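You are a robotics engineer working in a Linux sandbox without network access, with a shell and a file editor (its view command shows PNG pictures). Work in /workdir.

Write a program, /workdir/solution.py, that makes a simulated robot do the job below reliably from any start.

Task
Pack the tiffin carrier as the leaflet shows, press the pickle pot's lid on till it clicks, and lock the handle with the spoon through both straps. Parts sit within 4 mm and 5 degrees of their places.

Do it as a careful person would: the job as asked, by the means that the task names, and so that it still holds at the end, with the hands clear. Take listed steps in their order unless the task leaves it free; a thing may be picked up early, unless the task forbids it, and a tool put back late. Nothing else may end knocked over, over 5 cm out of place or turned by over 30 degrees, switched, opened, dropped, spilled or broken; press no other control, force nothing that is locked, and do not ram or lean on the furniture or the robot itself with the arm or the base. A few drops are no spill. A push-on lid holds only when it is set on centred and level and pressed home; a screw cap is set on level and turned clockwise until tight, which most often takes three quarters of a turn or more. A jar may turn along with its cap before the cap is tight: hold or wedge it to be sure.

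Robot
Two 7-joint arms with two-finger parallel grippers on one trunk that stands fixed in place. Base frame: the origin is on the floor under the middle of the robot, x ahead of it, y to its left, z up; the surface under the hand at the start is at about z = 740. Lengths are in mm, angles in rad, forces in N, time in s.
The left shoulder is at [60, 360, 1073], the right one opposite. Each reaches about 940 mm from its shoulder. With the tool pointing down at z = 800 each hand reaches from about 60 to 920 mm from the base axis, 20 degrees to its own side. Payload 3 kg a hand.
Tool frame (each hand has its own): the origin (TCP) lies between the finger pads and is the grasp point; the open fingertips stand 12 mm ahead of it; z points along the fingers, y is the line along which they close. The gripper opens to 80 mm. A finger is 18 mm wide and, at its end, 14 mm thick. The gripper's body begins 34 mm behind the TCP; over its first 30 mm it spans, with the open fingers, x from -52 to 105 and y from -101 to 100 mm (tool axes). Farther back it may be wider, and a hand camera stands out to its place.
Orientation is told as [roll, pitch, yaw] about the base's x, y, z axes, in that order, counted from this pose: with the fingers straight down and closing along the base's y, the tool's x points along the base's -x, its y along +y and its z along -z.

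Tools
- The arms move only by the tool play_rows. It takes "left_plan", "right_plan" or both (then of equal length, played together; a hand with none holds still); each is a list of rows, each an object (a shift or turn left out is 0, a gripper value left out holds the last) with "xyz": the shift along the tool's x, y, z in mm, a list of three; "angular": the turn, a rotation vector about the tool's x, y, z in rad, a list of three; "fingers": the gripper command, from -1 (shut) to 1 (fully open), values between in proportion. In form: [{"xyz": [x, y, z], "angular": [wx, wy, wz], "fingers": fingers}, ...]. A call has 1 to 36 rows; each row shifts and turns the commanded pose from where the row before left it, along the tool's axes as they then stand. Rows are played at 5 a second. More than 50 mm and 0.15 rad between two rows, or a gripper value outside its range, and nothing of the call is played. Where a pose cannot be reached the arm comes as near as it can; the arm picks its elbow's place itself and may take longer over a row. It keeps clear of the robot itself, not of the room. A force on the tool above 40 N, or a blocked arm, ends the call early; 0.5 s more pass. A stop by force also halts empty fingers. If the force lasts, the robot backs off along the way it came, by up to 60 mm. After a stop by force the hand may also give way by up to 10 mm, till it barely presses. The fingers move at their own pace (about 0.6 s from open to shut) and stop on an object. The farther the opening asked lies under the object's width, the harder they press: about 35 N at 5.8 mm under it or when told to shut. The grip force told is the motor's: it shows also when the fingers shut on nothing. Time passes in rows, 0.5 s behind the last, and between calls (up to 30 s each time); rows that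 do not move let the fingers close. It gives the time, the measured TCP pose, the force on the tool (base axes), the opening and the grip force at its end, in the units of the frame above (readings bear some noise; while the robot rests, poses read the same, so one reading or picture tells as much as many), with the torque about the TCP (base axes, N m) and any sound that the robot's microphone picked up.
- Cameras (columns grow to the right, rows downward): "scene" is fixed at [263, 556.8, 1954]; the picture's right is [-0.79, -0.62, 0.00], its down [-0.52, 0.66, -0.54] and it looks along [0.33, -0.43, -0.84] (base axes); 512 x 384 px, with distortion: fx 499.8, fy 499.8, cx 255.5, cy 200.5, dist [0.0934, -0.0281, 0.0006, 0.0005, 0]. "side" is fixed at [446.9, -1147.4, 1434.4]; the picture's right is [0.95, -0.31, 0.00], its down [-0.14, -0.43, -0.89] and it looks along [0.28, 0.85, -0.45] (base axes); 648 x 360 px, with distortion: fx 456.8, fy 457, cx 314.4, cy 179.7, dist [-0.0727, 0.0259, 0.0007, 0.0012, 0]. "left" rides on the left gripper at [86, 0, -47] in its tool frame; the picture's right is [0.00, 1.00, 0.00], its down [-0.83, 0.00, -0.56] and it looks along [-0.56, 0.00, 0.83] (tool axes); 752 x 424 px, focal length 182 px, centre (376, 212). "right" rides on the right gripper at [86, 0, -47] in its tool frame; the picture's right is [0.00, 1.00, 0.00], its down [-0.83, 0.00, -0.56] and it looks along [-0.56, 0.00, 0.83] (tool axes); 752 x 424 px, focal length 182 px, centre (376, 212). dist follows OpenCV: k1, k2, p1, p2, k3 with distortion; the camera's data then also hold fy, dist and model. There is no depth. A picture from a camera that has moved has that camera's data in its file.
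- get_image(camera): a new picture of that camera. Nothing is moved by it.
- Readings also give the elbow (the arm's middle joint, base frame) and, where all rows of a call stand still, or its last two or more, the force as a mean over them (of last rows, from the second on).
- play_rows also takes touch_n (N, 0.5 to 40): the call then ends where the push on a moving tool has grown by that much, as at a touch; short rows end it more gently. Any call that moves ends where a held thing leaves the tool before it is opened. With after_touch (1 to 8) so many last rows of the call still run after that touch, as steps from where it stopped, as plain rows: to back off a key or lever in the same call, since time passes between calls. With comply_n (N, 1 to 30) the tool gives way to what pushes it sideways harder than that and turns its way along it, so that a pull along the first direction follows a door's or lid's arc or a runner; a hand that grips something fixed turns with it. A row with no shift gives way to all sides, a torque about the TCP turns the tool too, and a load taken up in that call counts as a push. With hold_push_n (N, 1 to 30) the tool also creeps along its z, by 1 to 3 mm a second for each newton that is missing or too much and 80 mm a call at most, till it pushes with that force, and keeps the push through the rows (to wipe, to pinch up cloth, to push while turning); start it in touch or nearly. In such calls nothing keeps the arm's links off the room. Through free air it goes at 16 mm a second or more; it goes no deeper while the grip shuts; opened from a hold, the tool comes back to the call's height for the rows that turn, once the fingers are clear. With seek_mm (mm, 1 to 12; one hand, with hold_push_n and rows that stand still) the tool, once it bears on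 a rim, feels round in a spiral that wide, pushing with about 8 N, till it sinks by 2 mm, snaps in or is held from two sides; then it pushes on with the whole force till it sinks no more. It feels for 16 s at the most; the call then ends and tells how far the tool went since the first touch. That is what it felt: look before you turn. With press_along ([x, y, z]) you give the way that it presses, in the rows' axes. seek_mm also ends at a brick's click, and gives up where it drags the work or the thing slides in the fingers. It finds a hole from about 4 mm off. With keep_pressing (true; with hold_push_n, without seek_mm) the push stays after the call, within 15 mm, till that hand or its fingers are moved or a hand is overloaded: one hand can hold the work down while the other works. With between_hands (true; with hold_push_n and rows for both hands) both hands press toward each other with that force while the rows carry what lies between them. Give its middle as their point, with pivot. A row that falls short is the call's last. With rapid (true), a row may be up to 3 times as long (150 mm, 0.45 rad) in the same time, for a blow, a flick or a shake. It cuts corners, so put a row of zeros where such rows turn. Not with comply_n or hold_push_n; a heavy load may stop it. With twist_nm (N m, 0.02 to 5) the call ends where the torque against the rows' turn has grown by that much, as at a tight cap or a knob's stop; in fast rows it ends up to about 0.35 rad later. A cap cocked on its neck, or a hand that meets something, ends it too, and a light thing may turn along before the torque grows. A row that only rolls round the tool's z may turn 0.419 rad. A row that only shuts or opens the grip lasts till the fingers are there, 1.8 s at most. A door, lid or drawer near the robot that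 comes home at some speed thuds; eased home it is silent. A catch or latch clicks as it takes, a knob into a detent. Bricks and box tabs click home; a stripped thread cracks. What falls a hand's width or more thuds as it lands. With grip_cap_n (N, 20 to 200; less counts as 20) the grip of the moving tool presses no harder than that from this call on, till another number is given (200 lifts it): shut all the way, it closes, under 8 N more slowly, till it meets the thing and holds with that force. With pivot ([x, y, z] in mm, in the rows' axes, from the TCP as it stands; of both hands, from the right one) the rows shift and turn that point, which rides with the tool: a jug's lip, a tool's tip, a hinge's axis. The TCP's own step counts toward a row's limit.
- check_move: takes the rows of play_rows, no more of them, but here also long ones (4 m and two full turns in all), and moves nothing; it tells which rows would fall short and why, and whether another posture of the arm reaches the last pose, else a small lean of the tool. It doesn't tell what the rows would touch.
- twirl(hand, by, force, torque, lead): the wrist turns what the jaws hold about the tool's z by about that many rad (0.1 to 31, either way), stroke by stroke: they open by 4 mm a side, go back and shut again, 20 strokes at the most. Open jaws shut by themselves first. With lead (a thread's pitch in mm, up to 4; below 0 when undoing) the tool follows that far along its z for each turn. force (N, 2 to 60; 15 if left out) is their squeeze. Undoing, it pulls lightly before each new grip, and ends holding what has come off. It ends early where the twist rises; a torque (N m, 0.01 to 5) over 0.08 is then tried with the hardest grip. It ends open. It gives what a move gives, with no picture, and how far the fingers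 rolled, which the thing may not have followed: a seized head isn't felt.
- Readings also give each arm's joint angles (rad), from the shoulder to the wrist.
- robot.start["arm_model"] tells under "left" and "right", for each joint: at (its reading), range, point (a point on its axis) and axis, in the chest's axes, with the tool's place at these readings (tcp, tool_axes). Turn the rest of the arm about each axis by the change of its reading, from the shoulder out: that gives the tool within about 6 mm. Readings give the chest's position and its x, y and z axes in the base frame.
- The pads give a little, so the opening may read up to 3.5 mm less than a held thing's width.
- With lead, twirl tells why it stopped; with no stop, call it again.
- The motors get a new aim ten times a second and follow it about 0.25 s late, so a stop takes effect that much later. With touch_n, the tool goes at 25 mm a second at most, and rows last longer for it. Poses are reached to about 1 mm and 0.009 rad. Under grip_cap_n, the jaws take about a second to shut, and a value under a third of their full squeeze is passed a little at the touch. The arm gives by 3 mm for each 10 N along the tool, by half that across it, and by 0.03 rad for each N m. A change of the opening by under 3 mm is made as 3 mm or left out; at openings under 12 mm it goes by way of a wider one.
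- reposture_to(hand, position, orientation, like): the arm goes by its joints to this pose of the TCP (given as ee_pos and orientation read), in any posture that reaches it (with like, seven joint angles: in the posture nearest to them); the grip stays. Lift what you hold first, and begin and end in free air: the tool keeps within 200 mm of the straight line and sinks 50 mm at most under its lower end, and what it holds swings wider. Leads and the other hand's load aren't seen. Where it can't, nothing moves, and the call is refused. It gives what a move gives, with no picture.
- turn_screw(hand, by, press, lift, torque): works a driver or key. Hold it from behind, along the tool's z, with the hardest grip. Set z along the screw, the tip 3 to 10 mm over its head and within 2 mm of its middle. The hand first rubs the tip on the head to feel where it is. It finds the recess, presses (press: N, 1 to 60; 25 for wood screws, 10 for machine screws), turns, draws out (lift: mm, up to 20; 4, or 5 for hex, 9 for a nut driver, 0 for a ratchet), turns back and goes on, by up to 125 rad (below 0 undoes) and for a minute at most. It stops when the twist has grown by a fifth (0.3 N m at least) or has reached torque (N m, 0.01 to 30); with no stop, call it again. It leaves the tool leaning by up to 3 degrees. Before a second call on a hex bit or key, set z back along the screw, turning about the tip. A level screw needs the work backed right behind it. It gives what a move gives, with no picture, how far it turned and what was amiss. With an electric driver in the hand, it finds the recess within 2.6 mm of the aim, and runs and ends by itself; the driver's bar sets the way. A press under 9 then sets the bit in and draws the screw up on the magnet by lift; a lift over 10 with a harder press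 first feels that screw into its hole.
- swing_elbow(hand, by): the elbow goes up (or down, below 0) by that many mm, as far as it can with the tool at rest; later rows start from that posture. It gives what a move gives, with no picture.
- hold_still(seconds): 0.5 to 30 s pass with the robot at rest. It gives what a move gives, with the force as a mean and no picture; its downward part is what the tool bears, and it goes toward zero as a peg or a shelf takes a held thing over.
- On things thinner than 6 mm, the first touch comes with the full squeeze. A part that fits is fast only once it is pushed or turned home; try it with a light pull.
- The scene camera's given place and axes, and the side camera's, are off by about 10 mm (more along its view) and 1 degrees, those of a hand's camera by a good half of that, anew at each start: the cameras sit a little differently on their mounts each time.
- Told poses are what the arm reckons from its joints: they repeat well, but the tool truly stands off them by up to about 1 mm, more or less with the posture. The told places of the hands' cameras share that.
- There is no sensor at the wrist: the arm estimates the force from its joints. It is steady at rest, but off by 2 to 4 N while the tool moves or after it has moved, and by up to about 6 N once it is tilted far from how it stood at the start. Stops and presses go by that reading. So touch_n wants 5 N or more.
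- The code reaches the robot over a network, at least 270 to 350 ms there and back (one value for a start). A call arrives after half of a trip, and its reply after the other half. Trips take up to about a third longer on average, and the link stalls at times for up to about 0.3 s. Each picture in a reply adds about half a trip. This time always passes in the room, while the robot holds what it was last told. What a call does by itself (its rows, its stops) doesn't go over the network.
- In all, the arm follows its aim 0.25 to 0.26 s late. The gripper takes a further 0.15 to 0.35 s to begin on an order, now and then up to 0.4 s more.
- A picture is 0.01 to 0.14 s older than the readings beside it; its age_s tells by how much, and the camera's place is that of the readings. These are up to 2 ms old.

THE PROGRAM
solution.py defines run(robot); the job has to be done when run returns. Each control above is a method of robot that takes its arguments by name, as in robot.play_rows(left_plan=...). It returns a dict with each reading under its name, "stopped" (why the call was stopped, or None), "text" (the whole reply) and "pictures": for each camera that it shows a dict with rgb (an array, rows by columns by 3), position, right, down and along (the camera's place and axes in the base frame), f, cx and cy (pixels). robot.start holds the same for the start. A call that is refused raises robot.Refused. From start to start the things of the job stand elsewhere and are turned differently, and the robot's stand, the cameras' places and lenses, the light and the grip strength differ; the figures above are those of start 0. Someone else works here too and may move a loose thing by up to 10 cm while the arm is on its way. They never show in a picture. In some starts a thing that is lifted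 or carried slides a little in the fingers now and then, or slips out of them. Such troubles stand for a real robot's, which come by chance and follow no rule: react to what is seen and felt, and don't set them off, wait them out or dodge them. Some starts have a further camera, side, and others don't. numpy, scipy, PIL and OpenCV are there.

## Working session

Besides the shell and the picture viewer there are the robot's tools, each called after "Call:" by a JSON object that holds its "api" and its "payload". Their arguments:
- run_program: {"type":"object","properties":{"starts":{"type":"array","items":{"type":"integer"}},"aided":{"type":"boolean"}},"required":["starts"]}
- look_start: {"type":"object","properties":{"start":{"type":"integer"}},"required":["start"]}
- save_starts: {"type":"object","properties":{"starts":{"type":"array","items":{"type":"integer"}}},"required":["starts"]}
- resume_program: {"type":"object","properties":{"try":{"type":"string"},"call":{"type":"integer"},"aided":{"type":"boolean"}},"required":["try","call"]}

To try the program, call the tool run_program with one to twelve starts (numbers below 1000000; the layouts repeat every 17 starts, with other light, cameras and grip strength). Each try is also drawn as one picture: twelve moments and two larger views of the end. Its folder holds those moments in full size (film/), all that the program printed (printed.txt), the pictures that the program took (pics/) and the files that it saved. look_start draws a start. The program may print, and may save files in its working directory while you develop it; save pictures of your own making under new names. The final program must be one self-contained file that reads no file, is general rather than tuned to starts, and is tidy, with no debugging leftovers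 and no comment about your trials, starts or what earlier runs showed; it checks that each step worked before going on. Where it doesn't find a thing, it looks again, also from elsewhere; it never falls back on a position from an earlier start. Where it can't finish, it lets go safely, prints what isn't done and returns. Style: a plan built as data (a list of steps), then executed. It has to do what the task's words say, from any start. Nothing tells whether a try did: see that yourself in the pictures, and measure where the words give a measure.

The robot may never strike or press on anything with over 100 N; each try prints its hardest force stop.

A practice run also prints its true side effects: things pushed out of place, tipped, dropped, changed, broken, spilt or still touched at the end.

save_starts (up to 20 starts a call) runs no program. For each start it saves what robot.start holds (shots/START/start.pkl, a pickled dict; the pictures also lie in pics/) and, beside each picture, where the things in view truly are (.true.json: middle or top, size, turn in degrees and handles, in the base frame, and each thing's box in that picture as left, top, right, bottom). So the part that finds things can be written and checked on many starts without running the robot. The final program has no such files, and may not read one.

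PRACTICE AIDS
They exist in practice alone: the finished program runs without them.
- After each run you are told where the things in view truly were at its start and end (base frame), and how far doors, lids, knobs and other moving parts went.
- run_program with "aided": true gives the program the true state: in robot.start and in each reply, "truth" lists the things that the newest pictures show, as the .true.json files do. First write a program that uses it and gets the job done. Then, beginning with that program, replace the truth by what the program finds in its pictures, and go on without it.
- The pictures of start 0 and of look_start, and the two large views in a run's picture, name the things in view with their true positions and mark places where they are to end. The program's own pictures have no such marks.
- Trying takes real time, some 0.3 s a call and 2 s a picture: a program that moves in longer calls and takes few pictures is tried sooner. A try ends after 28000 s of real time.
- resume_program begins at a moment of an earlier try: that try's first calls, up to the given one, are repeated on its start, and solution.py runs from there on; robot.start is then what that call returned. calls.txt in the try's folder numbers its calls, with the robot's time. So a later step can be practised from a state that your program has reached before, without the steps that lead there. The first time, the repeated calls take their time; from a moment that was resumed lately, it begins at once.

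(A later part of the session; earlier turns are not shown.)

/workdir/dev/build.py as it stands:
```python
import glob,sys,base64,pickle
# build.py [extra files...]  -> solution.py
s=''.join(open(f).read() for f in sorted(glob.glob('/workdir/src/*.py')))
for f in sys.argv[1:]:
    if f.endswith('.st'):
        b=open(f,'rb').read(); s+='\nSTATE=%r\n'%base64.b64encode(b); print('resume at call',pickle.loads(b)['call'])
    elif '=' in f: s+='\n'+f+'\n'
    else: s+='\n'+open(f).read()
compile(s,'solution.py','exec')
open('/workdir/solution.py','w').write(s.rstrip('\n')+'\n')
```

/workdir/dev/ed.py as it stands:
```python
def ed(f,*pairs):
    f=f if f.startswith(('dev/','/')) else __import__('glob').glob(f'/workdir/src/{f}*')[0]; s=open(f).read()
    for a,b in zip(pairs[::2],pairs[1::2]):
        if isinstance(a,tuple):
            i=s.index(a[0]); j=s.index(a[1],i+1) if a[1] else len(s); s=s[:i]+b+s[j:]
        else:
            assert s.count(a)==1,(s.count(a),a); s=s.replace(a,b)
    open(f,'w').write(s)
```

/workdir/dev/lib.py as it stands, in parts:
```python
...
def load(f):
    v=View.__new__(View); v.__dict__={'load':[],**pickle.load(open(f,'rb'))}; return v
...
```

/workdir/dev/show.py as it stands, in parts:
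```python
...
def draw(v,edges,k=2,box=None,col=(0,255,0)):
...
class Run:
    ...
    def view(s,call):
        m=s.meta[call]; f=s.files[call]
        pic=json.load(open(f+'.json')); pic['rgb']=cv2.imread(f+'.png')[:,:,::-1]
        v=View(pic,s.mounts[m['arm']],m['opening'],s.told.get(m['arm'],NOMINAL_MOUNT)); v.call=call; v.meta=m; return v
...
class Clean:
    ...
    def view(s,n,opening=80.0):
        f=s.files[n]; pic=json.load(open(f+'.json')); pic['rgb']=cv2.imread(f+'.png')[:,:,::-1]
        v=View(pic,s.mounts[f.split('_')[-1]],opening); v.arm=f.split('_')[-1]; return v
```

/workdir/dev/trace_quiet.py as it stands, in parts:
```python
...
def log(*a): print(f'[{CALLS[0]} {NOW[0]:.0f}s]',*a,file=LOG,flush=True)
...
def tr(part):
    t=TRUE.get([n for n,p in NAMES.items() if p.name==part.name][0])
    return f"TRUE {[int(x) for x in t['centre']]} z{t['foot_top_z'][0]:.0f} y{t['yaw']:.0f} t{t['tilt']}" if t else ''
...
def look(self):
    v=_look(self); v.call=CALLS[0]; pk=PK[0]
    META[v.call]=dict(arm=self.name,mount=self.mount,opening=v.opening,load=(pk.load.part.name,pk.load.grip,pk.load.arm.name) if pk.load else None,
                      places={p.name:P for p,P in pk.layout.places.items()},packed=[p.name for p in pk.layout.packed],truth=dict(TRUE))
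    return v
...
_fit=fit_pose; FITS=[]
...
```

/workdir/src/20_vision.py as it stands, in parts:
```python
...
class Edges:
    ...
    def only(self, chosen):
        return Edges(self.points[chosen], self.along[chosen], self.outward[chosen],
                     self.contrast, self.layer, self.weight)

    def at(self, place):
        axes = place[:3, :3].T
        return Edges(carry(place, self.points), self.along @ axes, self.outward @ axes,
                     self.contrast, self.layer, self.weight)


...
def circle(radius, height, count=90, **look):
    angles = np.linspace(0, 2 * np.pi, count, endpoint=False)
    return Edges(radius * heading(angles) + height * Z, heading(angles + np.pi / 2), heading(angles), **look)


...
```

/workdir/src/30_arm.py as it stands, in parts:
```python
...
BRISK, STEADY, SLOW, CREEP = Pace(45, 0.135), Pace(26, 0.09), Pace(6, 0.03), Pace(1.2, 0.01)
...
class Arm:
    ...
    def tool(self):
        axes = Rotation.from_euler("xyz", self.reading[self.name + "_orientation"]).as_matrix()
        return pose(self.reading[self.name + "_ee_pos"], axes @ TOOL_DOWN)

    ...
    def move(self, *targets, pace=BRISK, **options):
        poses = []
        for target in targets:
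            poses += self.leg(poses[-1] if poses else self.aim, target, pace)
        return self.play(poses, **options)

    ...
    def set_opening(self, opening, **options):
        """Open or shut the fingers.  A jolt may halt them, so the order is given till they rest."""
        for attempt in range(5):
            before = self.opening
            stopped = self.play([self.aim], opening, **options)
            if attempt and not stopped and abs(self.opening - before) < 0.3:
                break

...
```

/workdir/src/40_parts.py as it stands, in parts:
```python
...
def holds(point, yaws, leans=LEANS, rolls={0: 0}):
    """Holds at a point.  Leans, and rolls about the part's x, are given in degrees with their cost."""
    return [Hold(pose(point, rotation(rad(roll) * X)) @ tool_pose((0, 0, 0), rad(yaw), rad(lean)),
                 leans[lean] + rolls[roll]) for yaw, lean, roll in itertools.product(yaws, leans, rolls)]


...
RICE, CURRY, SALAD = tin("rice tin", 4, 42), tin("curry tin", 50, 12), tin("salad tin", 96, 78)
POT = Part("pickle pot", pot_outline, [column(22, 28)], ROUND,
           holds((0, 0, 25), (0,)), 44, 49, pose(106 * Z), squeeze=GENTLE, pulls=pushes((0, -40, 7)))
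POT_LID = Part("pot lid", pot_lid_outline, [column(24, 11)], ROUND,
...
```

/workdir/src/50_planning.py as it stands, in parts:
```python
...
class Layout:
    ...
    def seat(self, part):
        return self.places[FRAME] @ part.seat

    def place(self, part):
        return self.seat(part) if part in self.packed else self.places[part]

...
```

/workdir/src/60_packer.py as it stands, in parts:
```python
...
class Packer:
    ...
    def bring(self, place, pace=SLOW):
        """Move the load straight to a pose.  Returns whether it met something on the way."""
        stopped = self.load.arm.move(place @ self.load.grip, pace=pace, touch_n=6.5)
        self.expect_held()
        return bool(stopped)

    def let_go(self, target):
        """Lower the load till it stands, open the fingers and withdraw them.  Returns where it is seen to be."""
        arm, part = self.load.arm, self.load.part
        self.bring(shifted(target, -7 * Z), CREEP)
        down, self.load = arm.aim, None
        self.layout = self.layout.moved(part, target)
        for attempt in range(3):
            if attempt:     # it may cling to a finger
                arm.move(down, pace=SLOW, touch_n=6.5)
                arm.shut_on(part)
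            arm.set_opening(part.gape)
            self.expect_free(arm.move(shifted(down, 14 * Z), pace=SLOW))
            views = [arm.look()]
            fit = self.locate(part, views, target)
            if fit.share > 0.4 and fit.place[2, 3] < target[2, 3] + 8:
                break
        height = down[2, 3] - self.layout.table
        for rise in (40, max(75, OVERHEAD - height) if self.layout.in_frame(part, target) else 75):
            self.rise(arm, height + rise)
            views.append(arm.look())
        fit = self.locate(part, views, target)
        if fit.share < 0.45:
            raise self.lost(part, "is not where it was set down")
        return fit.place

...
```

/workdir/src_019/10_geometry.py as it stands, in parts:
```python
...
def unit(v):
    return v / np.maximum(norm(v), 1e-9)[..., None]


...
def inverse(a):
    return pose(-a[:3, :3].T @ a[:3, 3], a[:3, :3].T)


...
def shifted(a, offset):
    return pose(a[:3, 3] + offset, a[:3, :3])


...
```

```bash
cd /workdir && cat runs/061_start400012/log.txt | cut -c1-260
```

```text
[217 0s]    MOVED pickle pot [791.0, 230.0, 754.0] [755.0, -87.0, 860.0] yaw 23.0 19.0 tilt 0
[217 0s] touch open 41.1 tool [754.9 -86.8 870.5] force [-0.7, 0.2, 0.5] tin fit [755.46 -85.86] 0.23 TRUE [756, -87, 862] z836 y177 t0 TRUE [755, -87, 860] z846 y19 t0
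[220 367s] 44.5 open 44.2 tool [755.  -86.8 870.7] force [-0.2, -0.1, 1.2] tin fit [756.42 -86.3 ] 0.2 TRUE [757, -87, 862] z836 y177 t0 TRUE [755, -87, 860] z846 y18 t0
[223 370s] 47.6 open 47.2 tool [754.3 -87.2 870.7] force [-0.7, 1.1, 0.4] tin fit [756.49 -86.34] 0.27 TRUE [757, -88, 862] z836 y176 t0 TRUE [756, -87, 860] z846 y17 t0
[226 373s] 50.7 open 50.2 tool [754.3 -87.1 870.7] force [-0.9, 1.2, 0.8] tin fit [756.85 -86.55] 0.26 TRUE [758, -88, 862] z836 y176 t0 TRUE [756, -88, 860] z846 y17 t0
[229 376s] 54 open 54.2 tool [754.2 -87.1 870.7] force [-1.1, 1.0, 1.1] tin fit [757.04 -86.77] 0.24 TRUE [758, -88, 862] z836 y176 t0 TRUE [756, -88, 860] z846 y17 t0
[232 379s] 57.2 open 57.2 tool [754.2 -87.1 870.7] force [-0.5, 1.6, 1.5] tin fit [755.11 -85.97] 0.2 TRUE [756, -87, 862] z836 y176 t0 TRUE [754, -87, 860] z846 y17 t0
[235 382s] 60.5 open 60.2 tool [754.3 -87.1 870.8] force [-0.1, 1.3, 1.6] tin fit [754.9  -85.91] 0.22 TRUE [755, -87, 862] z836 y176 t0 TRUE [754, -87, 860] z846 y17 t0
[235 382s] DONE
```

```bash
cd /workdir && grep -n "def pot_outline" -A8 src/40_parts.py; cat > /tmp/exp.py <<'E'
def experiment(pk):
    a=pk.arms[1]; seat=pk.layout.seat(SALAD)
    def show(tag):
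        v=a.look(); f=_fit(SALAD.outline,[v],seat,(4,4,0,0,0,0))
        log(tag,'open',a.opening,'tool',a.tool[:3,3],'force',a.reading['right_wrist_force'],'tin fit',f.place[:2,3],round(f.share,2),tr(SALAD),tr(POT))
    show('touch')
    a.move(shifted(a.aim,2*Z)); show('up')
    for o in (49,52.5,55.6):
        a.set_opening(o); show(o)
E
python3 dev/build.py dev/trace_quiet.py runs/060_start400012/state_5.st /tmp/exp.py AT=216 'PRE="experiment(pk)"' UPTO=0
```

```text
67:def pot_outline(eye):
68-    return [facing(circle(19.7, 27.4, 60, **STEEL), eye, high=-0.3), circle(17.7, 27.4, 60, **HOLLOW),
69-            facing(circle(22.2, 1.2, 60, weight=0.5, **STEEL), eye, low=0.3)]
70-
71-
72-def pot_lid_outline(eye):
73-    return [facing(circle(23.6, 10.8, 72, **BLUE), eye, high=0.0), facing(circle(23.5, 0, 72, **BLUE), eye, low=0.15)]
74-
75-
resume at call 163
```

Call:
{"api": "resume_program", "payload": {"try": "060_start400012", "call": 216, "aided": true}}

```text
start 400012: the program ran to its end; ended at 375 s after 12 calls; force stops 0; side effects: none; picture: runs/062_start400012/film.png
truly, at the start (base frame, mm): tiffin frame middle [802.0, -85.0, 837.0], turned -75.0 degrees; chicken rice tin middle [676.0, 281.0, 766.0], turned -172.0 degrees; curry tin middle [804.0, -370.0, 766.0], turned -65.0 degrees; salad tin middle [737.0, 71.0, 766.0], turned 177.0 degrees; pickle pot middle [791.0, 230.0, 754.0], turned 23.0 degrees; tiffin lid middle [627.0, -173.0, 754.0], turned -108.0 degrees; tiffin handle middle [619.0, -311.0, 765.0], turned 11.0 degrees; tiffin spoon middle [596.0, 22.0, 759.0], turned -101.0 degrees; pickle pot lid middle [630.0, 420.0, 746.0], turned -74.0 degrees; spoon rest middle [596.0, 22.0, 749.0], turned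 -101.0 degrees
truly, at the end (base frame, mm): tiffin frame middle [755.0, -87.0, 837.0], turned -89.0 degrees; chicken rice tin middle [755.0, -86.0, 770.0], turned 100.0 degrees; curry tin middle [756.0, -87.0, 816.0], turned 28.0 degrees; salad tin middle [756.0, -87.0, 862.0], turned 177.0 degrees; pickle pot middle [755.0, -87.0, 860.0], turned 19.0 degrees; tiffin lid middle [627.0, -173.0, 754.0], turned -108.0 degrees; tiffin handle middle [619.0, -311.0, 765.0], turned 11.0 degrees; tiffin spoon middle [596.0, 22.0, 759.0], turned -101.0 degrees; pickle pot lid middle [630.0, 420.0, 746.0], turned -74.0 degrees; spoon rest middle [596.0, 22.0, 749.0], turned -101.0 degrees; leaflet middle [1077.0, 103.0, 873.0], turned -99.0 degrees
done
```

```bash
cd /workdir && cat runs/062_start400012/log.txt | cut -c1-260
```

```text
[217 0s]    MOVED pickle pot [791.0, 230.0, 754.0] [755.0, -87.0, 860.0] yaw 23.0 19.0 tilt 0
[217 0s] touch open 41.1 tool [754.9 -86.8 870.5] force [-0.7, 0.2, 0.5] tin fit [755.46 -85.86] 0.23 TRUE [756, -87, 862] z836 y177 t0 TRUE [755, -87, 860] z846 y19 t0
[219 366s] up open 41.1 tool [755.2 -86.7 872.4] force [-2.4, 1.0, 0.8] tin fit [755.34 -85.88] 0.24 TRUE [756, -87, 862] z836 y177 t0 TRUE [755, -87, 862] z848 y19 t1
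[222 368s] 49 open 49.1 tool [755.2 -86.8 872.2] force [-2.5, 1.0, 1.1] tin fit [755.34 -85.98] 0.28 TRUE [756, -87, 862] z836 y177 t0 TRUE [755, -87, 860] z846 y19 t0
[225 371s] 52.5 open 52.1 tool [755.2 -86.8 872.3] force [-2.5, 0.9, 1.1] tin fit [755.35 -86.01] 0.21 TRUE [756, -87, 862] z836 y177 t0 TRUE [755, -87, 860] z846 y19 t0
[228 374s] 55.6 open 55.1 tool [755.2 -86.8 872.2] force [-2.5, 1.0, 1.1] tin fit [755.33 -86.06] 0.25 TRUE [756, -87, 862] z836 y177 t0 TRUE [755, -87, 860] z846 y19 t0
[228 374s] DONE
```

```bash
cd /workdir && grep -n "frame_alone" src/60_packer.py; python3 - <<'E'
exec(open('dev/ed.py').read())
ed('60','''        self.bring(shifted(target, -7 * Z), CREEP)
        down, self.load = arm.aim, None
''','''        self.bring(shifted(target, -7 * Z), CREEP)
        if part is POT:     # fingertips that rest on the salad would drag its tin along as they open
            arm.move(shifted(arm.aim, 2 * Z))
        down, self.load = arm.aim, None
''')
E
python3 dev/build.py dev/trace_quiet.py runs/060_start400012/state_5.st UPTO=9; python3 -c "
import pickle;print(pickle.load(open('/workdir/runs/060_start400021/state_9.st','rb'))['call'])"
```

```text
340:            frame_alone = carrier_outline(layout.packed, bare=True)
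341:            bare = fit_pose(frame_alone, views, place, (2, 2, 0, 0, 0, 0.03), (3, 1.5, 1.5))
resume at call 163
286
```

Call:
{"api": "resume_program", "payload": {"try": "060_start400012", "call": 163, "aided": true}}

```text
start 400012: the program ran to its end; ended at 500 s after 151 calls; force stops 0; side effects: none; picture: runs/063_start400012/film.png
truly, at the start (base frame, mm): tiffin frame middle [802.0, -85.0, 837.0], turned -75.0 degrees; chicken rice tin middle [676.0, 281.0, 766.0], turned -172.0 degrees; curry tin middle [804.0, -370.0, 766.0], turned -65.0 degrees; salad tin middle [737.0, 71.0, 766.0], turned 177.0 degrees; pickle pot middle [791.0, 230.0, 754.0], turned 23.0 degrees; tiffin lid middle [627.0, -173.0, 754.0], turned -108.0 degrees; tiffin handle middle [619.0, -311.0, 765.0], turned 11.0 degrees; tiffin spoon middle [596.0, 22.0, 759.0], turned -101.0 degrees; pickle pot lid middle [630.0, 420.0, 746.0], turned -74.0 degrees; spoon rest middle [596.0, 22.0, 749.0], turned -101.0 degrees
truly, at the end (base frame, mm): tiffin frame middle [755.0, -87.0, 837.0], turned -89.0 degrees; chicken rice tin middle [755.0, -86.0, 770.0], turned 100.0 degrees; curry tin middle [756.0, -87.0, 816.0], turned 28.0 degrees; salad tin middle [755.0, -87.0, 862.0], turned 177.0 degrees; pickle pot middle [756.0, -87.0, 860.0], turned 40.0 degrees; tiffin lid middle [755.0, -87.0, 896.0], turned -86.0 degrees; tiffin handle middle [619.0, -311.0, 765.0], turned 11.0 degrees; tiffin spoon middle [596.0, 22.0, 759.0], turned -101.0 degrees; pickle pot lid middle [756.0, -87.0, 872.0], turned -143.0 degrees; spoon rest middle [596.0, 22.0, 749.0], turned -101.0 degrees; leaflet middle [1077.0, 103.0, 873.0], turned -99.0 degrees
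done
```

```bash
cd /workdir && grep "MOVED\|TROUBLE\|HEARD" runs/063_start400012/log.txt | cut -c1-200; python3 dev/build.py dev/trace_quiet.py runs/060_start400021/state_9.st
```

```text
[181 311s]    MOVED pickle pot [666.0, 115.0, 756.0] [664.0, 115.0, 754.0] yaw 13.0 14.0 tilt 0
[219 365s]    MOVED pickle pot [755.0, -87.0, 862.0] [753.0, -86.0, 860.0] yaw 40.0 40.0 tilt 0
[278 451s]    HEARD snap
resume at call 286
```

Call:
{"api": "resume_program", "payload": {"try": "060_start400021", "call": 286, "aided": true}}

```text
start 400021: the program ran to its end; ended at 628 s after 105 calls; force stops 0; side effects: none; picture: runs/064_start400021/film.png
truly, at the start (base frame, mm): tiffin frame middle [819.0, 104.0, 837.0], turned 45.0 degrees; chicken rice tin middle [639.0, 364.0, 766.0], turned 105.0 degrees; curry tin middle [750.0, -137.0, 766.0], turned 176.0 degrees; salad tin middle [806.0, 282.0, 766.0], turned -103.0 degrees; pickle pot middle [741.0, 516.0, 754.0], turned -30.0 degrees; tiffin lid middle [595.0, -100.0, 754.0], turned 118.0 degrees; tiffin handle middle [812.0, -325.0, 765.0], turned 60.0 degrees; tiffin spoon middle [559.0, 169.0, 759.0], turned -85.0 degrees; pickle pot lid middle [676.0, 205.0, 746.0], turned -98.0 degrees; spoon rest middle [559.0, 169.0, 749.0], turned -85.0 degrees
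truly, at the end (base frame, mm): tiffin frame middle [738.0, 94.0, 837.0], turned 71.0 degrees; chicken rice tin middle [738.0, 94.0, 770.0], turned 6.0 degrees; curry tin middle [740.0, 94.0, 816.0], turned -123.0 degrees; salad tin middle [738.0, 93.0, 862.0], turned -162.0 degrees; pickle pot middle [738.0, 94.0, 860.0], turned -109.0 degrees; tiffin lid middle [737.0, 94.0, 896.0], turned 88.0 degrees; tiffin handle middle [738.0, 93.0, 935.0], turned 70.0 degrees; tiffin spoon middle [734.0, 82.0, 915.0], turned -110.0 degrees; pickle pot lid middle [738.0, 94.0, 872.0], turned -137.0 degrees
done
```

```bash
cd /workdir && sed -n '/===== 9/,/===== 10/p' runs/064_start400021/log.txt | grep -v "take " | cut -c1-170; grep "TROUBLE\|DONE\|GAVE" runs/064_start400021/log.txt; python3 dev/build.py && awk 'length>120' solution.py && cp solution.py dev/clean_065.py && python3 -m pyflakes solution.py; tail -5 solution.py
```

```text
[286 0s] ===== 9 slip the handle over both straps
[286 0s] TAKE handle right lean -0.0 cost 7.9 to [736.6  93.1 910. ] y70.3 t0.0
[298 492s]    held [ 0.   1.7 -0.1] [ 0.1  0.1 -0.1] 0.97/133 disp1.8 o15.8 at [ 811.5 -324.5  753.2] y60.5 t0.0 TRUE [810, -325, 778] z753 y60 t0
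[300 498s]    held [ 0.1 -0.  -0.2] [-0.2  0.2 -0. ] 0.89/121 disp0.5 o15.8 at [791.1  68.5 979.7] y69.8 t0.1 TRUE [792, 67, 1005] z980 y70 t0
[300 498s]    gauge outline d [-0.6 -0.1  0.1] [ 0.   0.  -0.5] 0.67/209 [736.7  93.7 740.1] y-110.2 t0.0 TRUE [738, 94, 837] z740 y71 t0
[300 498s]    gauge outline d [-0.5  0.9  0. ] [0.  0.  0.8] 0.62/125 [737.7  93.9 740.1] y-109.4 t0.0 TRUE [738, 94, 837] z740 y71 t0
[302 501s]    held [ 0.  -0.1 -0.1] [ 0. -0. -0.] 0.88/119 disp0.2 o15.8 at [738.   93.3 946.5] y70.8 t0.1 TRUE [738, 92, 971] z946 y71 t0
[302 501s]    gauge outline d [ 0.3 -0.9 -0. ] [ 0.   0.  -0.4] 0.70/284 [736.8  93.9 740. ] y-109.8 t0.0 TRUE [738, 94, 837] z740 y71 t0
[302 501s]    gauge outline d [-0.3  0.8  0. ] [0.  0.  0.4] 0.66/171 [737.6  94.  740. ] y-109.4 t0.0 TRUE [738, 94, 837] z740 y71 t0
[304 502s]    held [ 0.1 -0.  -0.2] [ 0.2 -0.  -0. ] 0.82/109 disp0.3 o15.8 at [737.9  94.5 940.6] y70.8 t0.1 TRUE [738, 93, 966] z940 y71 t0
[304 502s]    gauge outline d [ 0.3 -0.8  0. ] [ 0.   0.  -0.3] 0.73/364 [736.8  94.  740. ] y-109.7 t0.0 TRUE [738, 94, 837] z740 y71 t0
[304 502s]    gauge outline d [-0.2  0.7  0. ] [0.  0.  0.3] 0.67/213 [737.5  94.  740. ] y-109.4 t0.0 TRUE [738, 94, 837] z740 y71 t0
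[306 505s]    held [ 0.  -0.  -0.1] [ 0.2  0.  -0. ] 0.88/119 disp0.3 o15.8 at [737.2  94.  929.4] y70.8 t0.1 TRUE [738, 93, 954] z929 y71 t0
[308 507s]    held [ 0.1 -0.  -0.2] [ 0.2 -0.  -0. ] 0.88/119 disp0.3 o15.8 at [737.4  94.  919.2] y70.5 t0.2 TRUE [738, 93, 944] z919 y70 t0
[309 511s]    STOP stopped in row 14 (right hand): the force on the tool changed by as mu [421.3, 449.9, 1081.4] [740.1, 91.9, 948.2]
[313 516s]    locate handle d [ 0.  -0.6  0. ] [-0.1  0.2 -0.3] 0.96/96 [738.1  93.8 910. ] y70.4 t0.2 TRUE [738, 93, 935] z910 y70 t0
[317 520s]    locate handle d [-0.1 -0.2  0.2] [-0.   0.2 -0. ] 0.91/284 [737.7  93.8 910.2] y70.6 t0.2 TRUE [738, 93, 935] z910 y70 t0
[317 520s] ===== 10 lock the handle with the spoon through both straps
[391 628s] DONE
        if not packer.carry_out(step):
            packer.give_up()
            print("Not done: " + "; ".join(left.words for left in PLAN[number:]) + ".")
            return
    print("The tiffin carrier is packed and locked.")
python3.13: No module named pyflakes
```

```bash
cd /workdir && cat > /tmp/v.py <<'E'
exec(open('/workdir/dev/show.py').read())
R=Run('060_start400012')
v=R.view(211); P=v.tool@inverse(v.meta['load'][1])
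ims=[draw(v,[],k=6,box=(300,190,460,350))]
E=[circle(22.2,z,120).at(P) for z in (0,10,15,20)]+[circle(19.7,27.4,120).at(P)]
E=[e.only(((e.points-P[:3,3])@unit((v.eye-P[:3,3])*(1,1,0)))>12) for e in E]
ims.append(draw(v,E,k=6,box=(300,190,460,350)))
cv2.imwrite('/workdir/view/a.png',np.hstack(ims))
E
python3 /tmp/v.py
```

```text
(no output)
```

View /workdir/view/a.png

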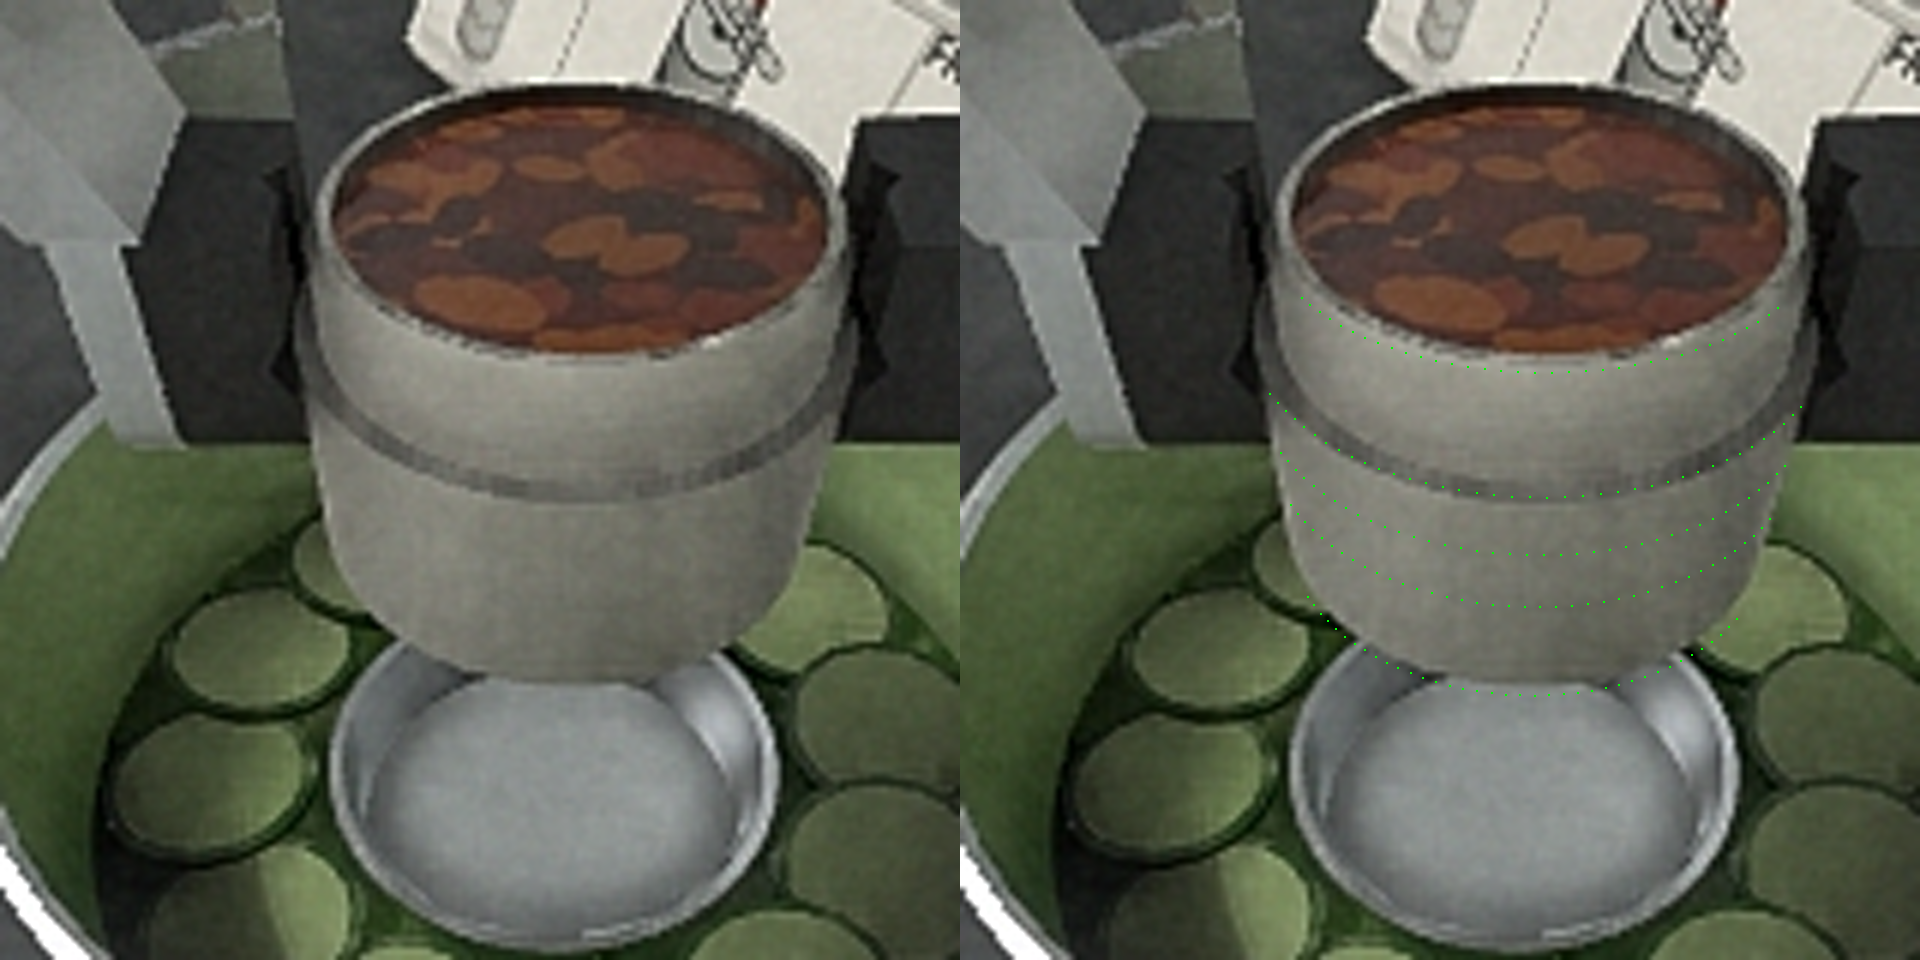

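```bash
cd /workdir && python3 - <<'E'
exec(open('dev/ed.py').read())
ed('60','''        if part is POT:     # fingertips that rest on the salad would drag its tin along as they open
            arm.move(shifted(arm.aim, 2 * Z))
''','')
ed('40','''           holds((0, 0, 25), (0,)), 44, 49,''','''           holds((0, 0, 26.5), (0,)), 44, 49,''')
import pickle
for r in('060_start400023','054_start2','054_start5'): print(r,pickle.load(open(f'/workdir/runs/{r}/state_5.st','rb'))['call'])
E
python3 dev/build.py dev/trace_quiet.py runs/060_start400012/state_5.st UPTO=6
```

```text
060_start400023 164
054_start2 163
054_start5 181
resume at call 163
```

Call:
{"api": "resume_program", "payload": {"try": "060_start400012", "call": 163, "aided": true}}

```text
start 400012: the program ran to its end; ended at 370 s after 61 calls; force stops 0; side effects: none; picture: runs/065_start400012/film.png
truly, at the start (base frame, mm): tiffin frame middle [802.0, -85.0, 837.0], turned -75.0 degrees; chicken rice tin middle [676.0, 281.0, 766.0], turned -172.0 degrees; curry tin middle [804.0, -370.0, 766.0], turned -65.0 degrees; salad tin middle [737.0, 71.0, 766.0], turned 177.0 degrees; pickle pot middle [791.0, 230.0, 754.0], turned 23.0 degrees; tiffin lid middle [627.0, -173.0, 754.0], turned -108.0 degrees; tiffin handle middle [619.0, -311.0, 765.0], turned 11.0 degrees; tiffin spoon middle [596.0, 22.0, 759.0], turned -101.0 degrees; pickle pot lid middle [630.0, 420.0, 746.0], turned -74.0 degrees; spoon rest middle [596.0, 22.0, 749.0], turned -101.0 degrees
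truly, at the end (base frame, mm): tiffin frame middle [755.0, -87.0, 837.0], turned -89.0 degrees; chicken rice tin middle [755.0, -86.0, 770.0], turned 100.0 degrees; curry tin middle [756.0, -87.0, 816.0], turned 28.0 degrees; salad tin middle [755.0, -87.0, 862.0], turned 177.0 degrees; pickle pot middle [754.0, -88.0, 860.0], turned 20.0 degrees; tiffin lid middle [627.0, -173.0, 754.0], turned -108.0 degrees; tiffin handle middle [619.0, -311.0, 765.0], turned 11.0 degrees; tiffin spoon middle [596.0, 22.0, 759.0], turned -101.0 degrees; pickle pot lid middle [630.0, 420.0, 746.0], turned -74.0 degrees; spoon rest middle [596.0, 22.0, 749.0], turned -101.0 degrees; leaflet middle [1077.0, 103.0, 873.0], turned -99.0 degrees
done
```

```bash
cd /workdir && grep -v "take \|gauge" runs/065_start400012/log.txt | cut -c1-190
```

```text
[163 0s] ===== 5 set the pickle pot in the salad tin
[163 0s] TAKE pickle pot left lean -0.0 cost 13.7 to [665.3 114.1 740. ] y-20.0 t0.0
[175 300s]    held [-0.3 -0.1 -1.9] [-0.1  0.2 -0. ] 0.97/83 disp1.9 o40.7 at [791.5 229.1 754.3] y-10.5 t0.3 TRUE [791, 230, 768] z754 y23 t0
[177 303s]    held [ 0.1  0.  -0.3] [0. 0. 0.] 0.93/80 disp0.3 o40.7 at [665.4 113.3 754.5] y-19.6 t0.2 TRUE [665, 114, 770] z756 y14 t0
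[179 308s]    STOP stopped in row 12 (left hand): the force on the tool changed by as muc [667.2, 114.8, 767.3] [420.2, -450.2, 1078.7]
[183 312s]    locate pot d [-0.8  0.  -0.9] [0.1 0.  0. ] 1.00/108 [664.6 114.4 739.1] y-20.0 t0.1 TRUE [665, 115, 754] z740 y14 t0
[187 316s]    locate pot d [-1.   0.1 -0.8] [ 0.1  0.2 -0. ] 0.99/321 [664.4 114.6 739.2] y-20.0 t0.2 TRUE [665, 115, 754] z740 y14 t0
[187 316s] TAKE pickle pot right lean -0.0 cost 3.6 to [755.  -86.6 846. ] y51.4 t0.0
[199 338s]    held [ 1.2 -0.  -0.2] [-0.1 -0.3 -0. ] 0.88/79 disp1.3 o41.1 at [664.5 115.4 754.2] y40.0 t0.1 TRUE [665, 115, 768] z754 y13 t0
[201 342s]    held [ 0.2 -0.1 -0. ] [-0.2 -0.2  0. ] 0.92/80 disp0.2 o41.1 at [700.5 -43.2 947. ] y51.5 t0.1 TRUE [701, -44, 960] z946 y25 t0
[203 344s]    held [-0.6 -0.4  0.1] [-0.2 -0.2 -0. ] 0.83/71 disp0.8 o40.9 at [754.7 -86.9 946.9] y51.5 t0.2 TRUE [754, -88, 960] z946 y20 t0
[205 346s]    held [-0.3 -0.2 -0.1] [ 0.1 -0.3  0. ] 0.83/72 disp0.5 o40.9 at [754.2 -85.6 940.6] y51.5 t0.2 TRUE [754, -87, 954] z940 y20 t0
[207 348s]    held [-0.4 -0.3 -0. ] [-0.1 -0.3 -0. ] 0.85/73 disp0.6 o40.9 at [755.4 -86.9 928.6] y51.5 t0.4 TRUE [755, -88, 942] z927 y20 t0
[209 350s]    held [-0.5 -0.3  0. ] [-0.2 -0.3 -0. ] 0.74/62 disp0.7 o40.9 at [753.8 -86.8 913.2] y51.0 t0.3 TRUE [753, -88, 926] z912 y20 t1
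[211 353s]    held [-0.5 -0.3 -0. ] [-0.2 -0.2 -0. ] 0.80/65 disp0.6 o40.9 at [754.8 -86.9 894.4] y51.5 t0.1 TRUE [754, -88, 908] z893 y20 t1
[213 355s]    held [ 0.2  0.1 -0.5] [ 0.3 -0.1  0. ] 0.79/62 disp0.7 o40.9 at [754.4 -85.9 874.4] y51.5 t0.1 TRUE [754, -87, 888] z873 y20 t1
[215 358s]    held [ 0.1  0.1 -0.5] [ 0.3 -0.1 -0. ] 0.89/78 disp0.6 o40.9 at [754.9 -86.6 855. ] y51.5 t0.1 TRUE [755, -88, 868] z854 y20 t1
[216 362s]    STOP stopped in row 14 (right hand): the force on the tool changed by as mu [420.7, 450.5, 1081.0] [755.5, -87.6, 872.8]
[220 366s]    locate pot d [-1.9  0.3  1.5] [-0.   0.1  0. ] 0.87/77 [753.2 -87.8 847.5] y51.4 t0.1 TRUE [754, -88, 860] z846 y20 t0
[224 370s]    locate pot d [-1.8  0.2  1.3] [-0.   0.1  0. ] 0.89/244 [753.4 -87.8 847.3] y51.4 t0.1 TRUE [754, -88, 860] z846 y20 t0
[224 370s] DONE
```

```bash
cd /workdir && python3 dev/build.py && cp solution.py dev/clean_066.py && rm -f dev/clean_065.py && python3 dev/build.py dev/trace_quiet.py
```

```text
(no output)
```

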